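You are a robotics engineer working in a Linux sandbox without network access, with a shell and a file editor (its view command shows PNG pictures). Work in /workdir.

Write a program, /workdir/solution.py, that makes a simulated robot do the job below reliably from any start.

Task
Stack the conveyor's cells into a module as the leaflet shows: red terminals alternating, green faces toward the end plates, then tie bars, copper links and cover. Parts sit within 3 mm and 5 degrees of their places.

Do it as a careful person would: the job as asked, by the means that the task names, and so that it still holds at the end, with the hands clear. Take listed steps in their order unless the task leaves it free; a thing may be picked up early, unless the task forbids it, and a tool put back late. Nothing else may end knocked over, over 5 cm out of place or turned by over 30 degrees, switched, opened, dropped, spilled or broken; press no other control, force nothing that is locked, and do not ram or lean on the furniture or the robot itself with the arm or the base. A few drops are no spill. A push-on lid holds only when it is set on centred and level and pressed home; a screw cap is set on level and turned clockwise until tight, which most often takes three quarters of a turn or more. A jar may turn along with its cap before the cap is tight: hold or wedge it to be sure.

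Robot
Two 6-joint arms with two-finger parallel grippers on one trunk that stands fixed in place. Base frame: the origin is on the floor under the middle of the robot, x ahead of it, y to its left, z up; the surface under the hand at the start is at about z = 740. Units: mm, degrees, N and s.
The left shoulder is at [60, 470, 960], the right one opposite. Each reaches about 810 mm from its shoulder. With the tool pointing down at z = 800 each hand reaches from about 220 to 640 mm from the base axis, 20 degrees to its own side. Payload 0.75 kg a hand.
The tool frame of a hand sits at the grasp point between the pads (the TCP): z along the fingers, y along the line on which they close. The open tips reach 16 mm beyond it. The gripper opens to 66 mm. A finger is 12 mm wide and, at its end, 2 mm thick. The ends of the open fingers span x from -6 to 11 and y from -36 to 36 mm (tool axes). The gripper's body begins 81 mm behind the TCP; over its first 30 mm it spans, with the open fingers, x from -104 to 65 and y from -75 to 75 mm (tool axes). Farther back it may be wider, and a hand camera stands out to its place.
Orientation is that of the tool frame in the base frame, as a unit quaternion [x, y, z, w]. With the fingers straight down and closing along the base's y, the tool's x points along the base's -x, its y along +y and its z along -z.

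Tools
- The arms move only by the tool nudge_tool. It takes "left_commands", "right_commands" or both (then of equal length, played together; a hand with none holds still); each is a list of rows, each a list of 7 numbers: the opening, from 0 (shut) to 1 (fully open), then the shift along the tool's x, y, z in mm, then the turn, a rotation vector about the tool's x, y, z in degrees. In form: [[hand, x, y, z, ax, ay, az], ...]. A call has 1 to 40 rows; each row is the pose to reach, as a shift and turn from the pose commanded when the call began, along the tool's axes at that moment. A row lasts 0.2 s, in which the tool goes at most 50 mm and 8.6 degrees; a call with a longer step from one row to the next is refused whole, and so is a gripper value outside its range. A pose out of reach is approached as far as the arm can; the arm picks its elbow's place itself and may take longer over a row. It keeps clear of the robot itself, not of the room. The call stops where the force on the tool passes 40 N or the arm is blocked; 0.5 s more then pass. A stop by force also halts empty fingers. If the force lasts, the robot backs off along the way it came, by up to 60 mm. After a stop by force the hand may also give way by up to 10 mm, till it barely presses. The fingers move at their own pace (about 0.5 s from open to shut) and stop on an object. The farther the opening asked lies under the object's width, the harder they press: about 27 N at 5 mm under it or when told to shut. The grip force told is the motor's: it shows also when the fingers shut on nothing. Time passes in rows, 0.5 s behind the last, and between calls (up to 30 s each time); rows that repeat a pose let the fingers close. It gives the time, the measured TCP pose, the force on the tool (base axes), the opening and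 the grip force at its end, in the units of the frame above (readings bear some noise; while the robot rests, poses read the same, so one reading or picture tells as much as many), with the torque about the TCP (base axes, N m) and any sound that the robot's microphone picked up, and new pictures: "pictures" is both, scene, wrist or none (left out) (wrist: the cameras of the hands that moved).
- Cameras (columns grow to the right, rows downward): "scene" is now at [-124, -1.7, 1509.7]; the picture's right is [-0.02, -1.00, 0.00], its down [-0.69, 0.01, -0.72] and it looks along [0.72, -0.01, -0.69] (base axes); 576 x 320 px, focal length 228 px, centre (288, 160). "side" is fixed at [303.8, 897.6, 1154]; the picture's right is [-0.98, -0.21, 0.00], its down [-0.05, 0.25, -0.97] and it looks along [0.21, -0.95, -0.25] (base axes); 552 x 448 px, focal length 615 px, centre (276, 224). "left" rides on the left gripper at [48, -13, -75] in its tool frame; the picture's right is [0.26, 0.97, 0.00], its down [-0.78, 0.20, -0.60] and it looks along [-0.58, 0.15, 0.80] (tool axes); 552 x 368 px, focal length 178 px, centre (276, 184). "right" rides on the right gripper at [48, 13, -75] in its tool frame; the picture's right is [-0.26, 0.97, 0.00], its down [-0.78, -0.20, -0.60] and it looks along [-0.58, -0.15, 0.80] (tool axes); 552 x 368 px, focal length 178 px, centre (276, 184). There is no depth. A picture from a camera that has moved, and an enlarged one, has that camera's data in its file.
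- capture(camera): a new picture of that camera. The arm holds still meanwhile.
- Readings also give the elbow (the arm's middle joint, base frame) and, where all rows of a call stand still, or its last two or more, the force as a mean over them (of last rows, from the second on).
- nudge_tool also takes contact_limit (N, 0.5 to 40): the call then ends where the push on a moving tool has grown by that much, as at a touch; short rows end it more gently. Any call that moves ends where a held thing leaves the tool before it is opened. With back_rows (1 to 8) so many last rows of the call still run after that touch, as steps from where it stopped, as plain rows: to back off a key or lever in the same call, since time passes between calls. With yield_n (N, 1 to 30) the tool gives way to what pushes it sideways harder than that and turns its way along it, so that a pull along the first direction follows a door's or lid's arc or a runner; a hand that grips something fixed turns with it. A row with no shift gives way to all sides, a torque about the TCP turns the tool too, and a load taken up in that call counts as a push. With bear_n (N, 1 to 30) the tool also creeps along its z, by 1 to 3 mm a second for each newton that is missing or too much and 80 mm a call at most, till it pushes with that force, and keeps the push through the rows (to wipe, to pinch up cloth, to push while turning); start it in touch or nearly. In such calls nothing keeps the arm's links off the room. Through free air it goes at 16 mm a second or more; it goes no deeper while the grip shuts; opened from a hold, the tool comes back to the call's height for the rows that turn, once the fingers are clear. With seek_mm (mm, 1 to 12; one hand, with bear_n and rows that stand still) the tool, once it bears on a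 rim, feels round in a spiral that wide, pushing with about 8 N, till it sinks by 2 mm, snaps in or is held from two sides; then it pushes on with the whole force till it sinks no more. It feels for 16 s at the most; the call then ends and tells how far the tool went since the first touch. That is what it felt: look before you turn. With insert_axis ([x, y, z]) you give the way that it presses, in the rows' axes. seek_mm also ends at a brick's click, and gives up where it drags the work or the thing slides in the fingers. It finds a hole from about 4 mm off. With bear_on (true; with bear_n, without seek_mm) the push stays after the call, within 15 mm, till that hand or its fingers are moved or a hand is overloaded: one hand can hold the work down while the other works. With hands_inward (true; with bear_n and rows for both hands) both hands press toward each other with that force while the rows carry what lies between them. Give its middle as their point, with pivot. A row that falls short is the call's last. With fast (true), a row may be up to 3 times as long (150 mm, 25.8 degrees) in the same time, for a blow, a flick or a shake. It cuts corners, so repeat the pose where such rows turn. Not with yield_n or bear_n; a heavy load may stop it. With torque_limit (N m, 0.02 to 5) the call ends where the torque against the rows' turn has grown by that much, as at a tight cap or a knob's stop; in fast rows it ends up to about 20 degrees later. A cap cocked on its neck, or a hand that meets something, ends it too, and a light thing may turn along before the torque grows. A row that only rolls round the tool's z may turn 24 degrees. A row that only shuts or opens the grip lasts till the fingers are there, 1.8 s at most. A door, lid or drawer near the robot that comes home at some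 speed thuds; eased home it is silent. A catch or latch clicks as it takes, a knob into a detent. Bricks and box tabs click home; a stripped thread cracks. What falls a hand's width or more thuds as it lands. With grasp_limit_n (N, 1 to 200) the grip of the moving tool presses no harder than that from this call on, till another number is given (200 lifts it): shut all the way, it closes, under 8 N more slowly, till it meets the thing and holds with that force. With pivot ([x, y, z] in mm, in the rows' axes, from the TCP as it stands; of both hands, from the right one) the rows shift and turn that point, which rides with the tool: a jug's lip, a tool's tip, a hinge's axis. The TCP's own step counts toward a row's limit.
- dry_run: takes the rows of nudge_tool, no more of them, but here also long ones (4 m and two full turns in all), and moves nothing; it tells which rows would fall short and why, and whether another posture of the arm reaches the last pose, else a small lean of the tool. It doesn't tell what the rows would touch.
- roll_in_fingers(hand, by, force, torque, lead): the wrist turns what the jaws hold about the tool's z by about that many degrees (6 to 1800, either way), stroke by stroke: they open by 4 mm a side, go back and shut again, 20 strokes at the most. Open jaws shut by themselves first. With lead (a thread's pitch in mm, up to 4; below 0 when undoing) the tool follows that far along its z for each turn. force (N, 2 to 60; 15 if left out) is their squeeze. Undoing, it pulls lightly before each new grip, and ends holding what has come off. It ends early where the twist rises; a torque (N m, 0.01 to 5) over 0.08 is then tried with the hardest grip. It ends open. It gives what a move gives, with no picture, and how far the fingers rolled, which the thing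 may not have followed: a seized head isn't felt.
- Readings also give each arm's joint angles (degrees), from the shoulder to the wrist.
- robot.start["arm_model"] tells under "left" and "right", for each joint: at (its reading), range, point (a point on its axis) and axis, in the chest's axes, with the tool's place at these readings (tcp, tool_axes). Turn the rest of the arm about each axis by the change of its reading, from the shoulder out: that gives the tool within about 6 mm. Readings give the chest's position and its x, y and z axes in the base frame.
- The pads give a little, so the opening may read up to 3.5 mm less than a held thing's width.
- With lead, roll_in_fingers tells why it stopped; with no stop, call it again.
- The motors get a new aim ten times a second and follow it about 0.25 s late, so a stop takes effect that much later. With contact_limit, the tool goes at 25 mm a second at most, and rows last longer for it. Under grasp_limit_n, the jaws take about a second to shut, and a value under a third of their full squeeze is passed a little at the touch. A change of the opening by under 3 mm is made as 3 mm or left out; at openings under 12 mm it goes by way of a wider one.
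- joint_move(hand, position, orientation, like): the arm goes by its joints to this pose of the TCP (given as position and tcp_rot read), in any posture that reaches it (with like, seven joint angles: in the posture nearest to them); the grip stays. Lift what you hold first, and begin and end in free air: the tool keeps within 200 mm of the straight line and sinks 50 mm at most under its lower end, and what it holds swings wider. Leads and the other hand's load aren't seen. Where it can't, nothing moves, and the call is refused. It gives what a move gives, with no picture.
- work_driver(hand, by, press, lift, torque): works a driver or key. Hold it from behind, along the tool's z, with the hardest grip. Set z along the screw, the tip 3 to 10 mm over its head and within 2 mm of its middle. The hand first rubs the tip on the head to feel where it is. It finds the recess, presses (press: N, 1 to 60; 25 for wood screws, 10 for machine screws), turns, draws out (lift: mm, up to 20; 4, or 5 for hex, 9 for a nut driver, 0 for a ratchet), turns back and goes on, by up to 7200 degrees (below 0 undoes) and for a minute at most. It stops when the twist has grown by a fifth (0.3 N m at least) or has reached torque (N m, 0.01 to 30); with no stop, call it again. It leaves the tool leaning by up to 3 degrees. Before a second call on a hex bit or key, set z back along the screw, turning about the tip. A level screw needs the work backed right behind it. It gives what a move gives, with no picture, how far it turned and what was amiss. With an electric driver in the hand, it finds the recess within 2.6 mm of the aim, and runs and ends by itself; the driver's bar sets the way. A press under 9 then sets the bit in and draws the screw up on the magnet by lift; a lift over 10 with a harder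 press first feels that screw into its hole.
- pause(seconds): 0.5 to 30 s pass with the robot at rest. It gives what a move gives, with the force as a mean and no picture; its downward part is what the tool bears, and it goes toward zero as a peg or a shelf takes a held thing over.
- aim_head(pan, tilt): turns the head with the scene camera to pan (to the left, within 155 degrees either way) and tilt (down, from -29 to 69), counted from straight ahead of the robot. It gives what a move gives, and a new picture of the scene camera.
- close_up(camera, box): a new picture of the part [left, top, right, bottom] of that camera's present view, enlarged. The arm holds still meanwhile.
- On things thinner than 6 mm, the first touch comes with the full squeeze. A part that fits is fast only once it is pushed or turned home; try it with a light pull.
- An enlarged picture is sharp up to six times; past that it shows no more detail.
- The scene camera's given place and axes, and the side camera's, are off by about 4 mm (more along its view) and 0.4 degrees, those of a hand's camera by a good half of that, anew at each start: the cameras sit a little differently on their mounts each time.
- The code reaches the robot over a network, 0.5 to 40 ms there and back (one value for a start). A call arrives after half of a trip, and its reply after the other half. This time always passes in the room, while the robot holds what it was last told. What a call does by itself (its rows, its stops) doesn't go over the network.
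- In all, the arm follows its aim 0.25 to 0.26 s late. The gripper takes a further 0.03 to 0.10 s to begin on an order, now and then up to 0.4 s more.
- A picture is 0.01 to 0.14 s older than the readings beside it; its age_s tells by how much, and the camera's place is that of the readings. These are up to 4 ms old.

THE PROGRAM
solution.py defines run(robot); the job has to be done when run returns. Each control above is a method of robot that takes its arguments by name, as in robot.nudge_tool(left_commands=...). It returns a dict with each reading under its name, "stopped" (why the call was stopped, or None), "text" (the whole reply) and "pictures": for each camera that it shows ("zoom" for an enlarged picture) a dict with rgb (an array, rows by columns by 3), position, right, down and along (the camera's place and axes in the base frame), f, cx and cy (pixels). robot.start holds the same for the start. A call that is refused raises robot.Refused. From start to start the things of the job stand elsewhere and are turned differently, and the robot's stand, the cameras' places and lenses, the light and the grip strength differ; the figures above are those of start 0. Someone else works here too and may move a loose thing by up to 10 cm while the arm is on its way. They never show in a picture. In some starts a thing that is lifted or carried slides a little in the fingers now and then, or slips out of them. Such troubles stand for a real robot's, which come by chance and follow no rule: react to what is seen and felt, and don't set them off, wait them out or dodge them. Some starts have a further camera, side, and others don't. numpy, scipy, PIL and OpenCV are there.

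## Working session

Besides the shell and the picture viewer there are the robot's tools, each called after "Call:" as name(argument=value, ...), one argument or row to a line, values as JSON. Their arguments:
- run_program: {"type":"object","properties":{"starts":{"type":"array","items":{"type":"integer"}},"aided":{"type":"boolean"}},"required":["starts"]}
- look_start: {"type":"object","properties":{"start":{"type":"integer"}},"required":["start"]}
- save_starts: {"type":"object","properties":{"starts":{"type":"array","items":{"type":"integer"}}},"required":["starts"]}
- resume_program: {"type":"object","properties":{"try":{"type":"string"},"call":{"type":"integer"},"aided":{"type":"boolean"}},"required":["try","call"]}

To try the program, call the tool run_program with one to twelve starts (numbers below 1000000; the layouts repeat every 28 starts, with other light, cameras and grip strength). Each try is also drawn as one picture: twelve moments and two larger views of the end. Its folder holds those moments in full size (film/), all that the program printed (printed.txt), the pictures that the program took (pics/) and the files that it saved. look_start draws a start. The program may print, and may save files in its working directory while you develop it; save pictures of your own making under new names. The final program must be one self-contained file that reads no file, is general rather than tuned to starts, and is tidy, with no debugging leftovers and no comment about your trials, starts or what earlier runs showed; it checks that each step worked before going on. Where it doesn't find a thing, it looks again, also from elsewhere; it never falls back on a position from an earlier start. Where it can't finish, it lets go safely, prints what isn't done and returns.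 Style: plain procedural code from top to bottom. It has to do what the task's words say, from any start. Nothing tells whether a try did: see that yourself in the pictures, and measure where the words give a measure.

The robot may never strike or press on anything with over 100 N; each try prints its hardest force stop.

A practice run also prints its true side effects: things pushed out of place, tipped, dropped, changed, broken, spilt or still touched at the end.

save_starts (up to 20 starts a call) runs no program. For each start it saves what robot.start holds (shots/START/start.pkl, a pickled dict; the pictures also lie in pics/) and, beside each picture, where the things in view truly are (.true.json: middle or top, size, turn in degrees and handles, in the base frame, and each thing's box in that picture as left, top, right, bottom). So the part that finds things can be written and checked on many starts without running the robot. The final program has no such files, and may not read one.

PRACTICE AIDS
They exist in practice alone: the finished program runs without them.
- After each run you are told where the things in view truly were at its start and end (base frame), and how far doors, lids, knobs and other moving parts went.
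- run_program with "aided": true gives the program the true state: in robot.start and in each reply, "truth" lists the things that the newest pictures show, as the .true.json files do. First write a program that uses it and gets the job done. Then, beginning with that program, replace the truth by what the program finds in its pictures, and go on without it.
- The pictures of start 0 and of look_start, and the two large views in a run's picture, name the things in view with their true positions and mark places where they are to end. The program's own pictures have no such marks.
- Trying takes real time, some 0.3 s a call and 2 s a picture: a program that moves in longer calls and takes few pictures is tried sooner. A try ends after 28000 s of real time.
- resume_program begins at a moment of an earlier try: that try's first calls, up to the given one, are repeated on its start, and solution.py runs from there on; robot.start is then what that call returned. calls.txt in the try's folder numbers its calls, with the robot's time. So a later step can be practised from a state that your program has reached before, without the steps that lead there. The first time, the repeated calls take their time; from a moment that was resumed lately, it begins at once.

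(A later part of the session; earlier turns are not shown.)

```bash
cd /workdir && cat new/find.py; diff see.py new/see.py
```

```text
from hand import *
PARTS = ((CELL, 8), (PLATE, 2), (COVER, 1), (BAR, 2), (LINK, 7))
VIEWS = [(0, 0, 0, 220), (60, 25, 0, 200), (120, 10, 20, 200), (60, 0, -20, 180), (0, 35, 0, 260), (-60, 10, 20, 200), (-120, 20, -20, 200), (-60, 0, 0, 260)]

def view_from(job, arm, middle, yaw, lean, roll, height):
    """Takes the hand to where its camera looks down on a point."""
    out = unit((middle - shoulder(arm.name)) * [1, 1, 0])
    R = turn(lean * np.cross(out, Z) + roll * out) @ turn((yaw + np.degrees(np.arctan2(out[1], out[0]))) * Z) @ DOWN
    ray = R @ (-0.3, 0, 1)
    T = pose(middle + ray * (max(middle[2] + height, TABLE + 260) - middle[2]) / ray[2] - R @ MOUNT[arm.name][:3, 3], R)
    T[2, 3] = max(T[2, 3], TABLE + 205)
    poses = pose(np.outer(np.arange(0, 200, 8), -out)) @ T
    easy = strain(reading_for(arm, poses)) < -4
    need(easy.any(), 'the viewpoint is out of reach')
    make_room(job, arm)
    travel(job, arm, poses[easy.argmax()])

def calibrate(job, arm, things, origin):
    """Finds the arm's errors from pictures of things whose places are known. Tells whether enough of them served."""
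    model, sights = group(things, origin), []
    corners = apply(origin, model.edges[::10, :3])

    def misses(error):
        return np.concatenate([error / ERRORS] + [root @ difference(seen, camera(arm, q, error)) for q, seen, root in sights])
    for view in VIEWS:
        if not attempt(view_from, job, arm, np.r_[corners[:, :2].mean(0), np.median(corners[:, 2])], *view):
            continue
        pic = wrist_picture(job, arm, corners, 30)
        fitted, share, information = best_fit([pic], model, origin, doubt(pic, origin), solids(apart_from(job.things, *things)))
        print(' ', arm.name, round(share, 2), difference(fitted, origin).round(1))  #dbg
        if share > 0.5:
            A = lever(origin[:3, 3] - pic['pose'][:3, 3])
            cov = np.linalg.inv(A.T @ information @ A + 1e-4 * np.eye(6)) + spread(0.3, 0.1)
            sights.append((arm.q, origin @ inv(fitted) @ pic['pose'], np.linalg.cholesky(np.linalg.inv(cov)).T))
            result = least_squares(misses, arm.error, loss='soft_l1', f_scale=2)
            arm.error, arm.spread = result.x, np.linalg.inv(result.jac.T @ result.jac)
    print(arm.error.round(2), misses(arm.error)[15:].std())  #dbg
    return len(sights) >= 3

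def overview(job):
    return scene_pictures(job, apply(job.base.pose, [(0, 390, 100), (50, 0, 20), (30, -400, 0)]), 850)

def work_area(job):
    return job.base.pose[:2, 3] - (260, 700), job.base.pose[:2, 3] + (380, 700)

def mark_green(job, pics):
    """Takes the two cells whose sides have shown the most green for the green ones."""
    for cell, pic in product(loose(job, CELL), pics):
        points, eye = apply(cell.pose, list(product((-50, -25, 0, 25, 50), [14], (55, 65, 74)))), pic['pose'][:3, 3]
        if unit(eye - points[0]) @ cell.pose[:3, 1] > 0.25:
            cell.olive = max(cell.olive, (colour_at([pic], points, COLOURS.index('olive')) * ~hidden(eye, points, solids(job.things))).mean())
    cells = sorted((thing for thing in job.things + job.lost if thing.kind is CELL), key=lambda cell: -cell.olive)
    for rank, cell in enumerate(cells):
        cell.green = rank < 2 and cell.olive > 0.3
    job.greens = sum(cell.green for cell in cells)

def survey(job, pan, tilt):
    """Finds the fixture and the parts by the scene camera. Tells whether it saw the fixture and the conveyor's cells."""
    job.scene = {**as_picture(job.robot.aim_head(pan=pan, tilt=tilt)['pictures']['scene']), 'doubt': spread(5, 0.4)}
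    job.things, job.lost = detect([job.scene], BASE, TABLE, ((150, -800), (900, 600)), 1), []
    if not job.things:
        return False
    base = job.base = job.things[0]
    pics = scene_pictures(job, [base.pose[:3, 3] + (0, 15, 20)], 450)
    T = best_fit(pics, BASE, base.pose, doubt(pics[0], base.pose))[0]
    base.pose, base.fixed = upright(T, TABLE), True
    job.scene.update(pose=base.pose @ inv(T) @ job.scene['pose'], doubt=spread(1, 0.08))
    pics = overview(job)
    for kind, count in PARTS:
        found = detect(pics, kind, BELT if kind is CELL else TABLE, work_area(job), count, job.things)
        print(kind.name, len(found))  #dbg
        job.things += found
        job.lost += [part(kind, base.pose @ pose((200, -100, 0))) for _ in range(count - len(found))]
    if len(loose(job, CELL)) < 5:
        return False
    mark_green(job, pics)
    furnish(job, loose(job, CELL))
    return True

def furnish(job, cells):
    """Marks out the conveyor with its end stop, the leaflet behind the parts, and the free table top."""
    frame = job.base.pose
    belt = apply(inv(frame), np.vstack([outline(cell) for cell in cells]))
    parts = apply(inv(frame), np.vstack([outline(thing) for thing in job.things if thing.kind is not CELL]))
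    back = max(parts[parts[:, 1] > -200, 0].max(), 230)
    leaflet = [((back + 10 + x, -220, 0), (back + 40 + x, 320, 1.5 * x)) for x in range(0, 200, 10)]
    lo, hi = job.conveyor = np.array([belt.min(0) - (45, 32, 50), np.r_[belt.max(0)[:2] + (45, 60), belt[:, 2].min() + 8]])
    job.furniture.append((frame, np.array([job.conveyor, (lo, (hi[0], lo[1] + 28, hi[2] + 12))] + leaflet)))
    row = [cell.pose[1, 3] for cell in cells]
    lanes = [cell.pose @ pose((x, 0, 0), turn(yaw * Z)) for cell in cells for x in range(-75, 76, 25) for yaw in (0, 180)]
    job.lanes = np.array([lane for lane in lanes if min(row) - 5 < lane[1, 3] < max(row) + 5])
    xs = np.arange(-112, -300, -3)
    uv = np.rint(project(job.scene, apply(frame, list(product(xs, range(-300, 101, 20), [0]))))).astype(int).clip(0, 2 * job.scene['centre'].astype(int))
    shade = np.median(job.scene['smooth'][uv[:, 1], uv[:, 0]].sum(1).reshape(len(xs), -1), 1)
    job.table = np.array([(xs[(shade[2:] - shade[:-2]).argmin()] + 12, parts[:, 1].min()), (back, hi[1])])
    print('table', job.table.round().tolist(), 'green', [round(float(cell.olive), 2) for cell in cells])  #dbg

def discredit(job, kind, T):
    """What the merit of a find loses because a close look has shown no such thing there."""
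    return 0.2 * sum(miss.kind is kind and np.linalg.norm((miss.pose - T)[:3, 3]) < 12 for miss in job.misses)

def regain(job, thing, T):
    print('FOUND', thing.kind.name, T[:3, 3], round(lean_of(T)), difference(T, thing.pose))  #dbg
    thing.pose, thing.merit, job.things, job.lost = T, 1, job.things + [thing], apart_from(job.lost, thing)

def track_down(job, pics, thing):
    """Looks for a lost thing round its last place: standing level or tilted or, if it is tall, leaning or toppled to either side."""
    kind, below = thing.kind, upright(thing.pose, level_under(job, thing.pose))
    for play, angles in (0.3, [0]), (5, [0, -28, 28, -90, 90] if kind.hinges else [0]):
        finds = [(merit - discredit(job, kind, T), T) for angle in angles for merit, T in trace(pics, kind, tipped(kind, below, angle), play, solids(job.things))
                 if not any(other.kind is kind and same(kind, other.pose, T) for other in job.things)]
        merit, T = max(finds, key=lambda find: find[0], default=(0, None))
        print('  trace', play, round(merit, 2))  #dbg
        if merit > (kind.share + 0.08 if play > 1 else max(kind.share + 0.08, 0.72)):
            return regain(job, thing, T if lean_of(T) > 2 else upright(T, T[2, 3]))

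def recognise(job, pics):
    """Gives the lost parts the places at which the pictures show new things of their kinds."""
    for thing in job.lost:
        if thing.merit:
            track_down(job, pics, thing)
    for (kind, _), level in product(PARTS, (TABLE, BELT, TABLE + FLOOR, TABLE + FLOOR + 95)):
        count = sum(thing.kind is kind for thing in job.lost)
        for new in detect(pics, kind, level, work_area(job), count + 1, job.things) if count else ():
            lost = [thing for thing in job.lost if thing.kind is kind]
            if lost and abs(level_under(job, new.pose) - level) < 5 and new.merit - discredit(job, kind, new.pose) > 0.9 * kind.share:
                regain(job, min(lost, key=lambda thing: np.linalg.norm(thing.pose[:2, 3] - new.pose[:2, 3])), new.pose)
    mark_green(job, pics)

def search(job):
    """Looks for lost parts and for the green faces: by the scene camera, then by the hands' cameras from several sides."""
    job.searched = True
    for arm in job.arms:
        attempt(park, job, arm)
    recognise(job, overview(job))
    places = apply(job.base.pose, list(product((200, -100), (-350, -100, 150, 400), [0])))
    hint = upright(job.lost[-1].pose, TABLE)[:3, 3] if job.lost else job.lanes[:, :3, 3].mean(0)
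    for view, middle in product(VIEWS[::2], sorted([hint, *places], key=lambda place: np.linalg.norm(place - hint))):
        arm = min(job.arms, key=lambda arm: np.linalg.norm(shoulder(arm.name) - middle))
        if (job.lost or job.greens < 2) and attempt(view_from, job, arm, middle, *view[:3], 300):
            recognise(job, [wrist_picture(job, arm, middle[None], 600)])
99a100,107
> def without(pic, others):
>     """A picture in which the known solids show no colour."""
>     free = np.ones(pic['rgb'].shape[:2], np.uint8)
>     for T, boxes in others:
>         for box in boxes:
>             cv2.fillConvexPoly(free, cv2.convexHull(project(pic, apply(T, list(product(*box.T)))).clip(-9000, 9000).astype(np.int32)), 0)
>     return {**pic, 'maps': colour_maps(pic) * free[..., None]}
> 
101,102c109,111
<     """The poses, each with its merit, of a thing that may lie far from the guess, and higher or tilted by the play."""
<     cov, results = spread((28, 28, play), play, 16), []
---
>     """The poses, each with its merit, of a thing that may lie far from the guess, and higher or tilted by the play.
>     The fits start near the guess, and where its colours show best."""
>     cov, results, bare = spread((28, 28, play), play, 16), [], [without(pic, others) for pic in pics]
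104,105c113,118
<     for draw in np.random.default_rng(2).normal(size=(8, 6)) * np.sqrt(np.diag(cov)) * np.linspace(0, 1.4, 8)[:, None]:
<         T = fit(pics, looks(kind, guess), moved(guess, draw), cov, others)[0]
---
>     draws = np.random.default_rng(2).normal(size=(3000, 6)) * np.sqrt(np.diag(cov))
>     wide = np.array([moved(guess, draw * (2, 2, 0, 0, 0, 2.5)) for draw in draws])
>     points = (wide[:, :3] @ np.c_[list(product(*np.linspace(*kind.boxes[0], 5).T)), np.ones(125)].T).transpose(0, 2, 1)
>     scores = np.max([colour_at(bare, points, colour) for colour in kind.skin], 0).sum(1)
>     for start in [moved(guess, draw * size) for draw, size in zip(draws, np.linspace(0, 1.4, 6))] + list(wide[np.argsort(-scores)[:6]]):
>         T = fit(pics, looks(kind, guess), start, cov, others)[0]
```

```bash
cd /workdir && cat hand.py
```

```text
from plan import *

def level_under(job, T):
    """The height of what carries a part at this place: the conveyor, the stack, the fixture's floor, the cover's glass or the table."""
    x, y, _ = apply(inv(job.base.pose), T[:3, 3])
    if ((job.conveyor[0, :2] < (x, y)) & ((x, y) < job.conveyor[1, :2])).all():
        return BELT
    if abs(x) < 75 and -PLATE_Y - 9 < y < (min(len(job.stack), 10) - 5) * PITCH:
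        return TABLE + FLOOR + 95
    on_glass = any((np.abs(apply(inv(cover.pose), T[:3, 3])[:2]) < COVER.body[-1, 1, :2]).all() for cover in loose(job, COVER))
    return TABLE + FLOOR * (on_glass or abs(x) < 75 and -145 < y < 175)

def loose(job, kind):
    return [thing for thing in job.things if thing.kind is kind and not thing.fixed]

def lose(job, thing):
    print('LOST', thing.kind.name, thing.pose[:3, 3])  #dbg
    job.things, job.lost, job.searched = apart_from(job.things, thing), apart_from(job.lost, thing) + [thing], False

def sight(job, arm, thing):
    """Measures a loose thing by the hand's camera. Tells whether it was found."""
    pic = wrist_picture(job, arm, outline(thing), 35)
    cov = doubt(pic, thing.pose) + (spread(4, 3) if lean_of(thing.pose) > 1 else spread((3, 3, 1), 0.3, 3))
    T, share, _ = best_fit([pic], looks(thing.kind, thing.pose), thing.pose, cov, solids(apart_from(job.things, thing)))
    print('  sight', round(share, 2), difference(T, thing.pose))  #dbg
    if share <= max(thing.kind.share, 0.55):
        job.misses.append(part(thing.kind, thing.pose))
        return False
    thing.pose = T if lean_of(T) > 2 else upright(T, T[2, 3])
    return True

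def play_in_grip(arm, *sizes):
    """Covariance of a held thing's pose, from how far it may shift along the tool's axes and turn about them at the pads.
    It may also slide down, and stay askew if it was taken so."""
    T = tool(arm)
    A = lever(arm.held.pose[:3, 3] - apply(T, (0, 0, 12))) @ np.kron(np.eye(2), T[:3, :3])
    return A @ np.diag(np.square(sizes)) @ A.T + spread((0, 0, 3), 0, 0.6 * min(arm.grasp.yaw, 15))

def sight_held(job, arm, pic):
    """Measures how the held thing lies in the fingers; if that agrees with how it was gripped, both count. Tells whether it was found."""
    thing, gripped = arm.held, tool(arm) @ arm.gripped
    cov, others = play_in_grip(arm, 2, 1, 2, 0.3, 2.5, 1.2), solids(apart_from(job.things, thing))
    T, share, information = best_fit([pic], looks(thing.kind, gripped), gripped, cov, others)
    for drop in np.arange(0, max(overlap(thing.kind, inv(arm.grip)) - 12, 1), 10):
        if share < 0.72:
            wide = play_in_grip(arm, 6, 2, 6, 1, 12, 4)
            wider = best_fit([pic], looks(thing.kind, gripped), lifted(thing.pose, -drop), wide, others, 12)
            if wider[1] > share + 0.08:
                (T, share, information), cov = wider, wide
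    if share < 0.8 * thing.kind.share:
        print('  held not seen', round(share, 2), arm.gap)  #dbg
        return False
    kept = play_in_grip(arm, 0.8, 1.5, 0.8, 0.4, 0.4, 1.8)
    miss, precision = difference(T, gripped), np.linalg.inv(2 * np.linalg.inv(information + np.linalg.inv(cov)) + kept)
    print('  held', round(share, 2), difference(inv(tool(arm)) @ T, arm.gripped), np.sqrt(np.diag(np.linalg.inv(information + np.linalg.inv(cov)))), round(miss @ precision @ miss), arm.gap)  #dbg
    if miss @ precision @ miss < 20:
        T = moved(gripped, kept @ precision @ miss)
    else:
        arm.gripped = inv(tool(arm)) @ T
    thing.pose, arm.grip = T, inv(tool(arm)) @ T
    return True

def sight_module(job, arm, mates, points):
    """Finds the module by the hand's camera, which corrects the arm's place, and then each of the mates in it."""
    pic, fixed = wrist_picture(job, arm, points, 25), [thing for thing in job.things if thing.fixed]
    origin = job.base.pose
    T, share, information = best_fit([pic], group(fixed, origin), origin, doubt(pic, origin), solids(apart_from(job.things, *fixed)))
    print('  module', round(share, 2), difference(T, origin), np.sqrt(np.diag(np.linalg.inv(information + np.linalg.inv(doubt(pic, origin))))))  #dbg
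    if share > 0.4:
        pic['pose'], arm.offset = origin @ inv(T) @ pic['pose'], origin @ inv(T) @ arm.offset
        note(job, job.reply)
    for mate in mates:
        T, share, _ = fit([pic], mate.kind, mate.pose, spread((0.5, 0.5, 0.2), 0.3), solids(apart_from(job.things, mate)))
        print('  mate', round(share, 2), difference(T, mate.pose))  #dbg
        if share > 0.4:
            mate.pose = T
    return pic

def sink(job, arm, depth, wiggle=0):
    """Lowers the tool by the shoulder alone, which keeps it best in line. Tells how far it fell short.
    With a wiggle, the wrist circles and the tool rolls to and fro by so many degrees, so that a caught end finds its way in."""
    height, step = tool(arm)[2, 3], np.eye(6)[1] * depth / -slopes(arm)[2, 1]
    rows = np.arange(1, 31 if wiggle else 5)
    swell = np.interp(rows, (0, 4, 8, 24, 30), (0, 0, 1, 1, 0)) * (wiggle > 0)
    waves = np.sin(2 * np.pi * (rows[:, None] / (6, 6, 6, 8, 8, 5) + (0, 0, 0, 0, 0.25, 0))) * (0, 0, 0, 0.65, 0.75, wiggle + PLAY[5])
    path = centres(arm, arm.q + np.outer(np.minimum(rows / (0.75 * len(rows)), 1), step))
    send(job, arm, np.vstack([path + np.sign(step) * PLAY + swell[:, None] * waves, path[-1]]))
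    print('  sink', round(depth, 1), round(height - tool(arm)[2, 3], 1))  #dbg
    return depth - height + tool(arm)[2, 3]

def lower(job, arm, goal):
    """Brings the held thing down till it stands. Tells whether that is at the goal's height."""
    glide(job, arm, lifted(goal, 5) @ inv(arm.grip))
    hunt(job, arm, lifted(goal, 4) @ inv(arm.grip), goal[:3, 3], (1.5, 5, 2, 1, 1, 1) if goal[2, 3] > BELT - 5 else (5, 5, 2, 1, 1, 3), 4)
    stalls = 0
    for _ in range(5):
        stalls += sink(job, arm, np.clip(arm.held.pose[2, 3] - goal[2, 3], 1, 12) + 3) > 1.5
        if stalls > (arm.held.pose[2, 3] - goal[2, 3] > 4):
            break
    print('  set', difference(arm.held.pose, goal))  #dbg
    return arm.held.pose[2, 3] - goal[2, 3] < 7

def let_go(job, arm, gap, distance):
    """Opens the fingers and draws them off. As they slide along a cell that stands on edge, they let it down toward its foot."""
    free = lifted(tool(arm), 20)
    if arm.held and arm.held.kind is CELL and not slipped(arm):
        free = rising(CELL, tool(arm) @ arm.grip)[5] @ backed(inv(arm.grip), overlap(CELL, inv(arm.grip)) - 7)
    arm.held = None
    set_gap(job, arm, gap)
    glide(job, arm, free, backed(free, distance), speed=70, learn=False)

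def leave(job, arm, goal):
    """Lowers the held thing onto a spot close below and lets it go. A spot that proves to be taken is shunned from then on."""
    thing = arm.held
    if not lower(job, arm, goal):
        job.furniture.append((goal, np.array([((-10, -10, 0), (10, 10, thing.pose[2, 3] - goal[2, 3]))])))
        glide(job, arm, lifted(tool(arm), 20), learn=False)
        raise Mishap('the spot is taken')
    thing.pose, thing.moved = upright(thing.pose, goal[2, 3]), True
    let_go(job, arm, arm.grasp.gap, 30)

def convey(job, arm, T, high=90):
    """Carries the held thing to where the tool is at T. A cell is looked at on the way, as it can slide far without leaving the fingers;
    one that has slid to the ground is left there."""
    thing, grip, (room, legs) = arm.held, arm.grip, way_to(job, arm, T, high)

    def watch(q):
        sight_held(job, arm, wrist_picture(job, arm, outline(thing)))
        drop = (apply(tool(arm, q) @ grip, thing.kind.boxes[0]) - apply(thing.pose, thing.kind.boxes[0]))[:, 2].max()
        print('  watch %.1f %.1f' % (drop, (tool(arm, q) - tool(arm))[2, 3]), thing.pose[:3, 3])  #dbg
        if drop > np.clip(room - 4, 8, 16):
            below = upright(thing.pose, level_under(job, thing.pose))
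            if (thing.pose - below)[2, 3] < 4 and lean_of(thing.pose) < 6:
                leave(job, arm, below)
            raise Mishap(f'the {thing.kind.name} hangs too low')
    follow(job, arm, legs, 110, watch=watch if thing.kind is CELL else None)

def give_up(job, arm):
    """Stands the hand's thing on whatever is below, unless it has slipped out already, and leaves it to be looked for."""
    thing = arm.held
    lose(job, thing)
    if not slipped(arm):
        attempt(lower, job, arm, upright(thing.pose, level_under(job, thing.pose)))
    let_go(job, arm, arm.grasp.width + thing.kind.ease, 30)

def pinch(job, arm, thing, grasp):
    """Brings the open fingers round a thing and shuts them."""
    arm.opening, expected, depth = grasp.gap / 66, thing.pose, max(overlap(thing.kind, grasp.hold) - 2, 25)
    travel(job, arm, backed(thing.pose @ grasp.reach, depth + 25))
    if not sight(job, arm, thing):
        lose(job, thing)
        raise Mishap(f'the {thing.kind.name} is no longer there')
    need((np.abs(difference(thing.pose, expected)) < 10).all(), f'the {thing.kind.name} stands otherwise than thought')
    goal = thing.pose @ grasp.reach
    tips = apply(goal, (0, 0, 12))
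    try:
        glide(job, arm, backed(goal, depth), backed(goal, 4))
        hunt(job, arm, backed(goal, 4), tips, (1.5, 1.5, 3, 1.5, 1.5, 1.5), 6)
        need(hunt(job, arm, goal, tips, (1.5, 1.5, 0.8, 1.5, 1.5, 1.5)) < 5, 'something is in the way of the fingers')
    except Mishap:
        lose(job, thing)
        glide(job, arm, backed(tool(arm), depth + 25), learn=False)
        raise
    set_gap(job, arm, 0)

def take(job, arm, thing, grasp):
    """Grips a thing and lifts it a little."""
    pinch(job, arm, thing, grasp)
    miss = difference(inv(tool(arm)) @ thing.pose @ grasp.reach, pose())
    print('  gap', arm.gap, job.reply[arm.name + '_finger_force'], miss)  #dbg
    arm.held, arm.grasp, arm.source = thing, grasp, thing.pose
    arm.grip = arm.gripped = moved(pose(), miss * (1, 0, 1, 0, 1, 0)) @ inv(grasp.hold)
    need(not slipped(arm), 'the fingers have shut on nothing')
    glide(job, arm, lifted(tool(arm), 25), speed=60)
    if not sight_held(job, arm, wrist_picture(job, arm, outline(thing))):
        give_up(job, arm)
        raise Mishap(f'the {thing.kind.name} does not lie rightly in the fingers')
    if overlap(thing.kind, inv(arm.grip)) < overlap(thing.kind, grasp.hold) - 12:
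        leave(job, arm, arm.source)
        raise Mishap(f'the {thing.kind.name} has slid in the fingers')

def stand_up(job, arm, thing, grasp, slip):
    """Tips a toppled thing back onto its foot, and leaves it to be looked for."""
    pinch(job, arm, thing, grasp)
    stages = rising(thing.kind, thing.pose)
    thing.pose, thing.moved = stages[-1], True
    print('  gap', arm.gap, difference(tool(arm), stages[0] @ grasp.hold))  #dbg
    lose(job, thing)
    try:
        need(arm.gap > grasp.width - 3, 'the fingers have shut on nothing')
        poses = swing(stages, grasp.hold, slip)
        glide(job, arm, *poses[1:], speed=50, learn=False)
        hunt(job, arm, poses[-1], apply(poses[-1], (0, 0, 12)), (2, 2, 1.5, 3, 3, 3), 4)
        wrist_picture(job, arm, outline(thing)); print('  swung', arm.gap)  #dbg
    finally:
        let_go(job, arm, grasp.gap, 30)

def set_down(job, arm, goal, dragged=False):
    """Stands the held thing on a free spot."""
    thing = arm.held
    if dragged:
        follow(job, arm, [slide(arm, arm.q, goal)], 50, learn=False)
        print('  slid', difference(thing.pose, goal), job.reply[arm.name + '_force'])  #dbg
    else:
        convey(job, arm, lifted(goal, 20) @ inv(arm.grip))
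    sight_held(job, arm, wrist_picture(job, arm, outline(thing)))
    leave(job, arm, goal)

def mated(slot, seat, play):
    """A seat that follows the pins, studs or lugs of its mates as they were last seen, but for the play on them."""
    if not slot.mates:
        return seat
    a, b = np.array([apply(mate.pose @ inv(mate.home), point) for mate, point in zip(slot.mates, slot.points)])
    swing = np.cross(unit(slot.points[1] - slot.points[0]), unit(b - a))[2]
    shift = ((a + b) / 2 - np.mean(slot.points, 0))[:2]
    return moved(seat, np.r_[shift - np.clip(shift, -play, play), 0, 0, 0, np.degrees(swing)])

def inspect(job, arm, things):
    """Measures parts that stand in the module against the fixture, or against the full stack. Tells whether the first was found."""
    origin, fixed = job.base.pose, [job.base] + (job.stack if len(job.stack) >= 10 else [])
    pic = wrist_picture(job, arm, np.vstack([outline(job.base), outline(things[0])]), 5)
    T, share, information = best_fit([pic], group(fixed, origin), origin, doubt(pic, origin), solids(apart_from(job.things, *fixed)))
    pic['pose'], shares = origin @ inv(T) @ pic['pose'], []
    print('  base', round(share, 2), difference(T, origin), np.sqrt(np.diag(np.linalg.inv(information + np.linalg.inv(doubt(pic, T))))))  #dbg
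    for thing in things:
        T, share, _ = best_fit([pic], looks(thing.kind, thing.pose), thing.pose, spread((1.5, 1.5, 0.1), 0.05, 1), solids(apart_from(job.things, thing)))
        print('  RESULT' if thing is things[0] else '    other', thing.kind.name, round(share, 2), difference(T, thing.home)[[0, 1, 5]])  #dbg
        shares.append(share)
        if share > 0.45:
            thing.pose = T
    return shares[0] > 0.45

def insert(job, arm, slot, seat):
    """Brings the held thing over its seat, lowers it till it has entered, centres it there and leaves it."""
    thing, along = arm.held, job.base.pose[:3, 1]
    side, top = 4 * along * (thing.kind is CELL), slot.entries[0]

    def goal(rise, shift=0, play=0):
        return pose(rise * Z + shift) @ mated(slot, seat, play) @ inv(arm.grip)

    def above(rise):
        return (tool(arm) - goal(rise))[2, 3]

    def poised(T):
        """The pose from which the shoulder alone lowers the tool to T."""
        need(strain(reading_for(arm, T)) < 4, f'as the {thing.kind.name} lies in the fingers, its seat is out of reach')
        return tool(arm, reading_for(arm, T) + np.eye(6)[1] * 2 / slopes(arm)[2, 1])

    def look():
        points = [outline(thing), apply(seat, thing.kind.edges[::5, :3])] + [outline(job.base)] * (len(job.stack) < 2)
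        pic = sight_module(job, arm, slot.mates, np.vstack(points))
        need(sight_held(job, arm, pic), f'the {thing.kind.name} is not seen in the fingers')

    def higher_end():
        ends = np.outer((-1, 1), X) * thing.kind.boxes[0, 1, 0]
        return (apply(thing.pose, ends) - apply(seat, ends))[:, 2].max()

    def ceiling(entry, margin):
        q = reading_for(arm, goal(entry + 2))
        return q[1] - margin if too_heavy(q, load(arm) + 1) else 90

    def enter(entry, again):
        mouth, depth = seat[:3, 3] + entry * Z, min(entry - 2, 7)
        glide(job, arm, goal(entry + 4, side), speed=50, learn=not again, high=ceiling(entry, 0.7))
        for _ in range(3):
            aim = poised(goal(entry, side))
            before = reading_for(arm, aim)
            hunt(job, arm, aim, mouth, slot.tolerance, 8)
            look()
            if np.linalg.norm(difference(poised(goal(entry, side)), tool(arm, before))[:3]) < 1.5:
                break
        hunt(job, arm, poised(goal(entry, side)), mouth, slot.tolerance)
        print('  before', difference(thing.pose, lifted(mated(slot, seat, 0), entry)), arm.q)  #dbg
        sink(job, arm, above(entry - depth), np.degrees(2.5 / thing.kind.edges[:, 0].max()) * (again or thing.kind is PLATE))
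        if thing.kind is PLATE:
            look()
        print('  entered', difference(thing.pose, lifted(mated(slot, seat, 0), entry)), higher_end() - entry)  #dbg
        return above(entry) < -0.5 * depth and (thing.kind is not PLATE or higher_end() < entry - 4)

    def centre():
        for rise in np.arange(2.5, above(0) - 2.5, 11)[::-1]:
            glide(job, arm, goal(rise), speed=40, learn=False)
            if above(rise) > 6:
                print('  JAM', rise, above(rise))  #dbg
                look()
                return False
        push = 0
        for count in range(3 + (thing.kind is CELL)):
            hunt(job, arm, poised(goal(0, push, 0.6)), seat[:3, 3], slot.centring, 5)
            sink(job, arm, above(0) + 2.5)
            look()
            miss = difference(thing.pose, mated(slot, seat, 0.6))
            print('  down', miss)  #dbg
            if np.linalg.norm(miss[:2] / slot.centring[:2]) < 2.2:
                break
            push = -side / 4 * min(count * miss[:3] @ along, 5)
        return higher_end() < 5.5
    convey(job, arm, goal(top + 14, slot.aside * along), ceiling(top, 2))
    look()
    if slot.aside:
        glide(job, arm, goal(top + 14, side), high=ceiling(top, 0.7))
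    for entry in slot.entries:
        if not any(enter(entry, count > 0) and (entry > slot.entries[-1] or centre()) for count in range(6)):
            glide(job, arm, goal(top + 4, side), speed=40, learn=False)
            raise Mishap(f'the {thing.kind.name} does not go in')
    thing.pose = thing.home = min(slot.homes, key=lambda home: np.abs(home - seat).sum())
    let_go(job, arm, arm.grasp.width + thing.kind.ease, 90)
```

```bash
cd /workdir && cat plan.py
```

```text
from move import *
CORNER, GRID, MARGINS, CLEARANCE = np.array([0, -1100]), (1000, 1900), (1, 6, 18), 23

def grasps(width, room, low, across=0, leans=45, rolls=(0,), yaws=(0,), shift=0, seats=True, price=0):
    """For each hold on a part, with the fingertips down to `low`, the ways to take it. The tool comes to `reach` in the part's frame;
    if that is askew, the part turns in line with the pads as they shut, which gives `hold`. The first way is the straight one."""
    for flip, lean in product((0, 180), np.arange(-leans, leans + 1, 7.5)):
        R = turn(across * Z) @ turn(lean * Y) @ turn(flip * Z) @ DOWN
        touch = shift * X + Z * (low + 6.4 * abs(R[2, 0]) - 4 * R[2, 2])
        hold = pose(touch - R @ (0, 0, 12), R)
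        slant = np.degrees(np.arccos(-(R @ MOUNT['left'][:3, 2])[2]))
        cost = price + (lean / 30) ** 2 + (slant / 50) ** 4 + abs(shift) / 10
        yield [SimpleNamespace(reach=pose(touch, turn((yaw + across) * Z) @ turn(roll * X) @ turn(-across * Z)) @ pose(-touch) @ hold, hold=hold, width=width,
                               gap=room + (width + 13 * np.sin(np.radians(abs(yaw)))) / np.cos(np.radians(yaw)), seats=seats,
                               yaw=abs(yaw), cost=cost + (roll / 5) ** 2 + (yaw / (5 if across else 8)) ** 2) for roll, yaw in product(rolls, yaws)]

def meets(kind, points, margin):
    return ((points[:, None] > kind.body[:, 0] - margin) & (points[:, None] < kind.body[:, 1] + margin)).all(2).any()

def overlap(kind, hold):
    """How far the fingertips reach below a part's top."""
    return kind.body[:, 1, 2].max() - apply(hold, (0, 0, 16))[2]

def equip(kind, weight, ease, *sets, hinges=()):
    """Gives a kind its weight in N, how far the fingers open to leave it in its seat, its holds, those ways to take it
    on which neither the open fingers nor the hand meet it, and the pinches by which it is stood up again if it has toppled."""
    kind.weight, kind.ease, kind.holds, kind.grasps = weight, ease, [], []
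    kind.hinges = [SimpleNamespace(**vars(ways[0]), index=~index) for index, ways in enumerate(ways for group in hinges for ways in group)]
    for straight_way, *others in (ways for group in sets for ways in group):
        if not meets(kind, apply(straight_way.hold, shell(HAND_BOXES[:3], 8)), 5):
            for way in [straight_way] + [way for way in others if not meets(kind, apply(way.reach, finger_points(way.gap)), 0.5)]:
                way.index = len(kind.holds)
                kind.grasps.append(way)
            kind.holds.append(straight_way)

ROLLS, YAWS = (0, -5, 5, -10, 10), (0, -10, 10, -20, 20, -30, 30, -40, 40, -50, 50)
equip(CELL, 7.3, 4.5, *(grasps(26.5, 18, low, leans=60, rolls=ROLLS, yaws=YAWS[:5], price=price) for low, price in ((42, 0), (50, 1), (60, 2.5), (76, 5))),
      hinges=[grasps(5.8, 14, 96, 90, 75, shift=x) for x in (-56, 56)])
equip(PLATE, 4.7, 10, grasps(8, 20, 100, leans=60, rolls=YAWS[:5], yaws=YAWS[:9]), grasps(22, 11.5, 109, 90, 75, seats=False), hinges=[grasps(22, 11.5, 107, 90, 75)])
equip(BAR, 1, 9, grasps(16, 12, 3.5, yaws=YAWS[:5]))
equip(LINK, 0.1, 7, grasps(20, 12, 1.2, yaws=YAWS[:3]), grasps(10, 12, 2.4, 90, 30, seats=False))
equip(COVER, 1.5, 14, grasps(18.4, 20, 24.5, rolls=ROLLS, yaws=YAWS[:7]),
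      *(grasps(18.4, 14, 24.5, leans=52.5, rolls=ROLLS[:1] + ROLLS[3:], yaws=YAWS, shift=shift, seats=False) for shift in (-28, 28)))

def relief(job, things):
    """Height maps of the things and the furniture, one for each of MARGINS by which they are widened."""
    blocks = [(T, box) for T, boxes in [(thing.pose, thing.kind.body) for thing in things] + job.furniture for box in boxes]
    blocks = [apply(T, list(product(*box.T))) for T, box in blocks]
    height = np.full(GRID, TABLE, np.float32)
    for corners in sorted(blocks, key=lambda corners: corners[:, 2].max()):
        cv2.fillConvexPoly(height, cv2.convexHull(np.rint(corners[:, :2] - CORNER)[:, ::-1].astype(np.int32)), corners[:, 2].max())
    return [cv2.dilate(height, np.ones((2 * margin + 1,) * 2)) for margin in MARGINS]

def headroom(height, poses, points):
    """For each pose, how far the points in its frame stay above a height map."""
    room = np.zeros(len(poses))
    for k in range(0, len(poses), 500):
        x, y, z = (poses[k:k + 500, :3] @ np.c_[points, np.ones(len(points))].T).transpose(1, 0, 2)
        room[k:k + 500] = (z - height[np.clip(x - CORNER[0] + 0.5, 0, GRID[0] - 1).astype(int), np.clip(y - CORNER[1] + 0.5, 0, GRID[1] - 1).astype(int)]).min(1)
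    return room

def backed(T, distance):
    """Tool poses drawn back, midway between straight up and along the fingers."""
    return pose(distance * unit(Z - T[..., :3, 2])) @ T

def trouble(arm, poses, gaps, ground, rise=25):
    """How awkward tool poses, and a rise from them, are for want of reach and room; infinite where they are impossible."""
    worst = np.maximum(strain(reading_for(arm, poses)), strain(reading_for(arm, lifted(poses, rise))))
    cost = np.where(worst < 0, (np.clip(worst + 14, 0, 14) / 11) ** 2, np.inf)
    for gap in set(gaps):
        fingers = finger_points(gap)
        for points, margin, needed, price in (HAND_POINTS, 1, 5, np.inf), (HAND_POINTS, 2, 15, 1), (fingers, 0, -1.5, np.inf), (fingers, 0, 0.3, 4), (fingers, 1, 0.3, 1):
            index = np.flatnonzero((cost < np.inf) & (gaps == gap))
            room = headroom(ground[margin], poses[index], points)
            if price == np.inf:
                room = np.minimum(room, headroom(ground[margin], backed(poses[index], 35), points))
            cost[index[room < needed]] += price
    return cost

def exposure(job, points):
    """Above 0 for points near the table's front edge, over which a part that topples may fall."""
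    return np.maximum(job.table[0, 0] + 90 - apply(inv(job.base.pose), points)[:, 0], 0) / 30

def spots(job, thing, ground):
    """Free places where a thing can be set down for a new grip."""
    lo, hi = job.table
    poses = np.array([job.base.pose @ pose((x, y, 0), turn(yaw * Z)) for x in np.arange(-179, hi[0], 20) for y in np.arange(lo[1], hi[1], 30)
                      for yaw in range(0, 360, 30)])
    ends = thing.kind.edges[:, :2].max(0) + 4
    foot = shell([((*-ends, 0), (*ends, 0))], 16)
    local = (inv(job.base.pose) @ poses)[:, :2] @ np.c_[foot, np.ones(len(foot))].T
    on_table, on_floor = ((local.min(2) > lo) & (local.max(2) < hi)).all(1), (np.abs(local - [[0], [15]]).max(2) < (74, 155)).all(1)
    poses = np.concatenate([poses[on_table], lifted(poses[on_floor], FLOOR)])
    poses = poses[headroom(ground[2], poses, foot) > -1]
    if thing.kind is CELL:
        poses = np.concatenate([poses, job.lanes[headroom(ground[1], job.lanes, foot) > -30]])
    return poses[np.linalg.norm(poses[:, :2, 3] - thing.pose[:2, 3], axis=1) > 30]

def column(arm, q, low, capped):
    """Readings from q straight up, as far as they go. The shoulder angle stays over `low`; if capped, it does not grow."""
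    foot, path = arm.grip if arm.held else pose(), [q]
    for T in lifted(tool(arm, q), np.arange(12, 330, 12)):
        q = posture(arm, T, low, q[1] if capped else 90)
        if np.linalg.norm((tool(arm, q) @ foot - T @ foot)[:3, 3]) > 12 + len(path):
            break
        path.append(q)

def crossing(arm, a, b, timing):
    """A way between two readings on which the tool turns about the vertical, in the part of the way given by `timing`;
    failing that, the plain one by the joints."""
    shares = np.linspace(0, 1, int(np.abs(b - a).max() / 2) + 8)
    plain, shares = a + np.outer(shares, b - a), np.interp(shares, timing, (0, 1))
    T = chain(arm.name, plain)
    change = T[-1, :3, :3] @ T[0, :3, :3].T
    yaw = np.degrees(np.arctan2(change[1, 0] - change[0, 1], change[0, 0] + change[1, 1]))
    for yaw in (yaw, yaw - np.copysign(360, yaw)):
        R = turn(np.outer(shares, yaw * Z)) @ turn(np.outer(shares, rotvec(turn(-yaw * Z) @ change))) @ T[0, :3, :3]
        path = joints(arm.name, pose(T[:, :3, 3] + 200 * (R - T[:, :3, :3])[:, :, 2], R))
        if np.abs(np.diff(path, axis=0)).max() < 20 and np.abs(path).max() < 171:
            return np.clip(path, LOWEST - 3, HIGHEST + 3)
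    return plain

def tucks(arm, q):
    """Ways to swing the tool round the wrist till the shoulder can raise the arm again."""
    T = chain(arm.name, q)
    wrist = apply(T, (0, 0, -200))
    for side in (-1, 1):
        path = joints(arm.name, pose(wrist, turn(np.outer(np.arange(0, 150, 3), side * Z))) @ pose(-wrist) @ T)
        path = path[:np.argmin(too_heavy(path, load(arm) + 1)) + 1]
        if len(path) > 1 and strain(path).max() < 2 and np.abs(np.diff(path, axis=0)).max() < 20:
            yield path

def bulk(arm):
    """Points on the hand and on what it holds."""
    return np.vstack([HAND_POINTS, finger_points(arm.gap)[::2]] + ([apply(arm.grip, shell(arm.held.kind.body, 20))] if arm.held else []))

def corners(arm, poses):
    """Where two opposite corners of the held thing, or of the fingers, lie in plan at tool poses."""
    ends = apply(arm.grip, arm.held.kind.body[0]) if arm.held else np.outer((-30, 30), Y)
    return poses[..., :2, :] @ np.c_[ends, (1, 1)].T

def apart(a, b):
    return np.linalg.norm(a - b, axis=-2).max(-1)

def clearance(arm, poses, ground, every=1):
    """The headroom of the hand and its load along paths of poses. At their ends, where they are slow, the first of two height maps counts."""
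    places, points = corners(arm, poses), bulk(arm)[::every]
    slow = np.minimum(apart(places, places[..., :1, :, :]), apart(places, places[..., -1:, :, :])) < 14
    room = np.zeros(slow.shape)
    room[slow], room[~slow] = headroom(ground[0], poses[slow], points), headroom(ground[1], poses[~slow], points)
    return room

def uphill(paths, weight):
    """By how many degrees paths of readings would have the shoulder rise where it is too weak for that."""
    return (np.maximum(-np.diff(paths[..., 1]), 0) * too_heavy(paths[..., 1:, :], weight)).sum(-1)

def bent(arm, path, ground, weight):
    """A level path bent sideways and turned on the way, so that it leads round what stands high. The bends are found by sampling."""
    shares, draws = np.linspace(0, 1, 40), np.random.default_rng(3).normal(size=(12, 120, 4, 3))
    T = tool(arm, np.transpose([np.interp(shares, np.linspace(0, 1, len(path)), angles) for angles in path.T]))
    blend = np.transpose([np.interp(shares, (0, 0.1, 0.35, 0.65, 0.9, 1), knot) for knot in np.eye(6)[1:-1]])
    feet, best = (T @ arm.grip)[:, :3, 3], np.array([np.full((4, 3), size) for size in (-45, 0, 45)])
    for draw in draws:
        bends = np.concatenate([best, best.mean(0) + (best.std(0) + 3) * draw])
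        steps = blend @ bends
        poses = pose(feet + steps * (1, 1, 0), turn((steps[..., 2:] * Z).reshape(-1, 3)).reshape(*steps.shape, 3)) @ pose(-feet) @ T
        paths, places = reading_for(arm, poses.reshape(-1, 4, 4)).reshape(len(bends), -1, 6), corners(arm, poses)
        faults = np.maximum(strain(paths) - max(strain(path).max(), -2), 0).sum(1) + np.maximum(np.abs(np.diff(paths, axis=1)) - 12, 0).sum((1, 2))
        costs = np.clip(CLEARANCE - clearance(arm, poses, ground, 4), 0, 30).sum(1) + 10 * faults + 30 * uphill(paths, weight)
        costs += (apart(places[:, 1:], places[:, :-1]) ** 2).sum(1) / 100
        best = bends[np.argsort(costs)[:12]]
    return paths[costs.argmin()]

def route(arm, start, end, ground, weight, timing=(0, 1), bend=False):
    """The lowest way up, level over two height maps and down between two readings: the room that it leaves, and its legs."""
    heavy = too_heavy(np.array([start, end]), weight)
    low, tuck = start[1] if heavy[0] else -90, heavy[0] and end[1] < start[1] - 1
    columns = [column(arm, start, low, heavy.any()), column(arm, end, -90, heavy[1]) if tuck else column(arm, end, low, heavy.any())]
    heights, best = [np.maximum.accumulate(tool(arm, path)[:, 2, 3]) for path in columns], (-np.inf, None)
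    for level in np.arange(min(h[0] for h in heights), max(h[-1] for h in heights) + 20, 20):
        up, down = (path[:np.searchsorted(h, level - 1) + 1] for path, h in zip(columns, heights))
        for aside in tucks(arm, up[-1]) if tuck else [up[-1:]]:
            overs = [crossing(arm, aside[-1], down[-1], timing)]
            if bend and clearance(arm, tool(arm, overs[0][[0, -1]]), ground).min() > CLEARANCE - 2:
                overs.append(bent(arm, overs[0], ground, weight))
            for over in overs:
                room = clearance(arm, tool(arm, np.vstack([aside, over])), ground).min()
                if room > best[0] + 1 and best[0] < CLEARANCE - 2 and uphill(over, weight) < 1 and np.abs(np.diff(over, axis=0)).max() < 20 and strain(over).max() < 4:
                    best = room, [up, aside, over, down[::-1]]
        if best[0] > CLEARANCE - 2:
            break
    return best

def route_cost(arm, start, end, ground, weight):
    """What a route costs for its want of room and, with a part that can topple, for its length and for how high it has to start."""
    room, legs = route(arm, start, end, ground, weight)
    if room < 8:
        return np.inf
    return max(CLEARANCE - 4 - room, 0) + bool(arm.held.kind.hinges) * (len(legs[2]) / 60 + max((tool(arm, legs[2][0]) @ arm.grip)[2, 3] - BELT - 70, 0) / 40)

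def stretch(A, B):
    """How far the ends of a cell-sized part go between poses."""
    turned = np.arccos(np.clip((A[..., :3, 0] * B[..., :3, 0]).sum(-1), -1, 1))
    return np.linalg.norm((A - B)[..., :2, 3], axis=-1) + 75 * turned

def dipped(arm, legs, ground):
    """A route let down to the height maps on either side of its highest point, so that what slips has not far to fall:
    the room that it leaves, and its legs."""
    flat, ends = np.vstack(legs), np.cumsum([len(leg) for leg in legs])
    poses, over = tool(arm, flat), slice(ends[0], ends[2])
    levels, places = poses[:, 2, 3], corners(arm, poses)
    run = np.r_[0, np.cumsum(apart(places[1:], places[:-1]))]
    needed = np.r_[levels[0], np.zeros(len(flat) - 2), levels[-1]]
    needed[over] = levels[over] - clearance(arm, poses[over], ground) + CLEARANCE
    hump = np.minimum(np.maximum.accumulate(needed), np.maximum.accumulate(needed[::-1])[::-1])
    hump = (hump - np.maximum(np.abs(run - run[:, None]) - 10, 0)).max(1)
    crest = np.where(np.arange(len(flat)) <= needed.argmax(), needed.argmax(), -1)
    poses = pose(np.outer(np.minimum(hump - levels, 0), Z)) @ poses
    path = through(arm, flat[0], poses[1:], np.where(too_heavy(flat, load(arm) + 1), flat[:, 1], 90)[crest[1:]])
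    sound = np.abs(np.diff(path, axis=0)).max() < 20 and np.abs(path[-1] - flat[-1]).max() < 2
    return clearance(arm, tool(arm, path[over]), ground).min() if sound else -np.inf, np.split(path, ends[:-1])

def hazard(job, arm, room, legs):
    """How risky a laden route is, by its want of room and by how far the load would fall, the more so near the table's edge."""
    feet = (tool(arm, np.vstack([paced(arm, leg, 100) for leg in legs])) @ arm.grip)[:, :3, 3]
    return np.sum((feet[:, 2] - TABLE) * (1 + exposure(job, feet))) / 100 + 5 * max(CLEARANCE - 4 - room, 0)

def slide(arm, start, goal):
    """Readings on which the held thing is drawn to a goal just over what it stands on. Where the shoulder is too weak for that,
    the thing touches down and so relieves it."""
    A = tool(arm, start)
    step = difference(lifted(goal, 10) @ inv(arm.grip), A)
    return np.array([posture(arm, moved(A, share * step), -90, 90) for share in np.linspace(0, 1, int(np.linalg.norm(step[:3]) / 12) + 3)])

def free_slide(arm, path, level, height):
    """Whether the held thing stays upright on a path, and would meet nothing there that is higher than a lane's rails."""
    poses = tool(arm, path[2:])
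    feet = poses @ arm.grip
    return feet[:, 2, 2].min() > 0.997 and headroom(height, pose(np.outer(level + 9 - feet[:, 2, 3], Z)) @ poses, bulk(arm)).min() > 0

def rate(arm, places, holds, gaps, ground, weight, rise=25):
    """For each place and hold: the trouble, the shoulder's angle, and the least angle at which a way from there may end."""
    poses = (places[:, None] @ np.array([hold.hold for hold in holds])).reshape(-1, 4, 4)
    q = reading_for(arm, lifted(poses, 10))
    least = np.where(too_heavy(q, weight), q[:, 1] + 2, -99)
    return np.reshape([trouble(arm, poses, np.tile(gaps, len(places)), ground, rise), q[:, 1], least], (3, len(places), -1))

def cheapest(targets, least):
    """For each hold and each of its least angles, the lowest cost among the rated targets with so large an angle."""
    costs = []
    for (cost, angle, _), bounds in zip(targets.transpose(2, 0, 1), least.T):
        order = np.argsort(-angle)
        costs.append(np.minimum.accumulate(np.r_[np.inf, cost[order]])[np.searchsorted(-angle[order], -bounds)])
    return np.transpose(costs)

def rising(kind, T):
    """The poses through which a part that leans or lies is tipped back onto its foot."""
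    angle = np.degrees(np.arctan2(*T[2, 1:3]))
    foot = T @ inv(tipped(kind, pose(), angle))
    return np.array([tipped(kind, foot, part) for part in np.linspace(angle, 0, 10)])

def swing(stages, hold, slip):
    """The tool's poses for the stages of a rising thing, which meanwhile turns between the pads by `slip` degrees."""
    touch = apply(hold, (0, 0, 12))
    return stages @ pose(touch, turn(np.outer(np.linspace(0, slip, len(stages)), X))) @ pose(-touch) @ hold

def plan_rise(job, thing, ground):
    """The easiest way to stand a toppled thing up again, as a leg of a plan."""
    stages, best = rising(thing.kind, thing.pose), SimpleNamespace(cost=np.inf)
    crowded = headroom(ground[0], stages[-1:], shell(thing.kind.body, 12))[0] < -30
    for arm, way, slip in product(job.arms, thing.kind.hinges, range(-60, 61, 15)):
        poses = swing(stages, way.hold, slip)
        q = reading_for(arm, poses)
        if strain(q).max() < 0 and np.abs(np.diff(q, axis=0)).max() < 40 and poses[-1, 2, 2] < -0.25:
            cost = 8 + 20 * crowded + trouble(arm, poses, np.full(len(poses), way.gap), ground).max() + (slip / 30) ** 2 + poses[0, 2, 2] * 2 + 2
            cost += 10 * (too_heavy(q[1:], thing.kind.weight / 2) & (np.diff(q[:, 1]) < 0)).mean() + 3 * thing.failures.count((arm.name, way.index))
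            if cost < best.cost:
                best = SimpleNamespace(cost=cost, arm=arm, grasp=way, goal=stages[-1], last=False, slip=slip)
    return best

def plan(job, thing, slot, things, later=(), shunned=()):
    """The cheapest way of a thing among the things to a slot, by up to three stops where it is gripped anew.
    With things that come `later`, it makes a stop before they come, which keeps out of what is `shunned`.
    Gives the first leg: the whole cost, the arm, the grasp, where the thing goes, and whether that is its seat."""
    ground = relief(job, apart_from(things, thing))
    if lean_of(thing.pose) > 40 and not any(arm.held is thing for arm in job.arms):
        return plan_rise(job, thing, ground)
    coming = relief(job, apart_from(things, thing) + later) if later else ground
    ways, holds, weight, source, starts = thing.kind.grasps, thing.kind.holds, thing.kind.weight + 0.5, thing.pose, []
    for arm in job.arms:
        if arm.held is thing:
            holds = holds + [SimpleNamespace(**{**vars(arm.grasp), 'hold': inv(arm.grip), 'index': len(holds)})]
            source, starts = arm.source, [(arm, holds[-1], 0, arm.q, holds[-1].hold)]
            break
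        reaches = thing.pose @ np.array([way.reach for way in ways])
        costs = trouble(arm, reaches, np.array([way.gap for way in ways]), ground)
        costs += 6 * (headroom(ground[0], reaches @ np.linalg.inv([way.hold for way in ways]), shell(thing.kind.body, 25)) < -35)
        costs += [4 + way.cost + 2 * thing.failures.count((arm.name, way.index)) for way in ways]
        starts += [(arm, way, cost, q, way.hold) for way, cost, q in zip(ways, costs, reading_for(arm, reaches)) if cost < np.inf]

    def first_leg(places, targets, last):
        along, across, up = np.abs(apply(inv(source), places[:, :3, 3])).T
        drags = np.where((along < 260) & (across < (6 if source[2, 3] > BELT - 5 else 120)) & (up < 3) & (not last), 3 + across / 30, np.inf)
        legs, best = [], SimpleNamespace(cost=np.inf)
        for arm, way, cost, q, hold in starts:
            total, angle, _ = targets[arm is job.arms[1]][:, :, way.index]
            extras, total = [0], total + stretch(places, thing.pose) / (40 if arm.held is thing else 300) * (not last)
            if too_heavy(q, weight):
                in_line = places[:, :3, 0] @ (source @ way.reach @ inv(hold))[:3, 0] > 0.9
                extras = q[1] / 30 + 14 * (angle < q[1] + 2), np.where(in_line, drags, np.inf)
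            for dragged, costs in enumerate(cost + total + extra for extra in extras):
                legs += [(costs[k], arm, way, q, hold, places[k], dragged) for k in np.argsort(costs)[:max(12, 200 // len(starts)):4] if costs[k] < np.inf]
        for cost, arm, way, q, hold, place, dragged in sorted(legs, key=lambda leg: leg[0])[:80]:
            if cost > best.cost - 0.5:
                break
            laden = SimpleNamespace(**{**vars(arm), 'held': thing, 'grip': inv(hold), 'gap': way.width})
            if not dragged:
                cost += route_cost(laden, q, reading_for(arm, lifted(place, 25) @ hold), ground[1:], weight)
            if cost < best.cost and (not dragged or free_slide(laden, slide(laden, q, place), place[2, 3], ground[1])):
                best = SimpleNamespace(cost=cost, arm=arm, grasp=way, goal=place, last=last, dragged=dragged, task=(slot, things, later, shunned))
        return best
    prices, gaps, eased = np.transpose([(hold.cost, hold.gap, hold.width + thing.kind.ease) for hold in holds])
    seating = [rate(arm, slot.seats, holds, eased, coming, weight, max(25, *slot.entries)) for arm in job.arms]
    for rated in seating:
        rated[0] = 1.5 * rated[0] + np.where([hold.seats for hold in holds], prices, np.inf) + np.arange(len(slot.seats))[:, None] * 0.3 * (thing.kind is CELL)
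    best = SimpleNamespace(cost=np.inf) if later else first_leg(slot.seats, seating, True)
    if best.cost > 9 and starts and len(stops := spots(job, thing, coming)):
        there, targets = [rate(arm, stops, holds, gaps, coming, weight) for arm in job.arms], seating
        detours = (stretch(stops[:, None], slot.homes).min(1) - stretch(thing.pose, slot.homes).min()) / 300 + exposure(job, stops[:, :3, 3]) ** 2
        for _ in range(3):
            rest = np.min([(rated[0] + 4 + prices + cheapest(aims, rated[2])).min(1) for rated, aims in zip(there, targets)], 0)
            onward = [np.stack([rated[0] + (rest + detours)[:, None], *rated[1:]]) for rated in there]
            targets = [np.concatenate(both, 1) for both in zip(seating, onward)]
        free = headroom(relief(job, list(shunned))[0], stops, thing.kind.edges[::10, :3]) > -60
        best = min(best, first_leg(stops[free], [rated[:, free] for rated in onward], False), key=lambda leg: leg.cost)
    return best

def way_to(job, arm, T, high=90):
    """The route of the hand and what it holds up, over everything and down to T: the room that it leaves, and its legs."""
    low = arm.q[1] if too_heavy(arm.q, load(arm)) and reading_for(arm, T)[1] > arm.q[1] - 4 else -90
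    end, maps = posture(arm, T, low, max(low, high)), relief(job, apart_from(job.things, arm.held))
    tall = bool(arm.held and arm.held.kind.hinges)
    for ground in maps[1:], maps[1:2] * 2:
        ways = [route(arm, arm.q, end, ground, load(arm), timing, tall) for timing in ((0, 1), (0, 0.45), (0.45, 1))[:1 + 2 * tall]]
        if max(room for room, _ in ways) > 0:
            break
    ways = [way for way in ways if way[0] > -5]
    need(ways, 'there is no free way for the hand')
    if tall:
        ways += [dipped(arm, legs, ground) for _, legs in ways]
        print('  routes', [(round(r), round(hazard(job, arm, r, l))) if r > -99 else None for r, l in ways])  #dbg
        ways.sort(key=lambda way: hazard(job, arm, *way))
    room, legs = ways[0]; print('  travel', arm.name, round(room, 0), np.array([legs[0][0], legs[2][0], legs[2][-1], legs[3][-1]])[:, [1, 2, 4]].round().tolist(), 'TUCK' * (len(legs[1]) > 1))  #dbg
    return ways[0]

def travel(job, arm, T):
    if arm.adrift and not arm.held:
        glide(job, arm, lifted(tool(arm), 40))
        jump(job, arm, arm.q)
    follow(job, arm, way_to(job, arm, T)[1], 200)

def park_pose(arm):
    return pose((200, -740 * SIDE[arm.name], 1080), DOWN)

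def park(job, arm):
    if not arm.parked:
        arm.offset = pose()
        travel(job, arm, park_pose(arm))
        arm.parked = True

def make_room(job, arm):
    """Gets the other arm out of the way."""
    park(job, *apart_from(job.arms, arm))
```

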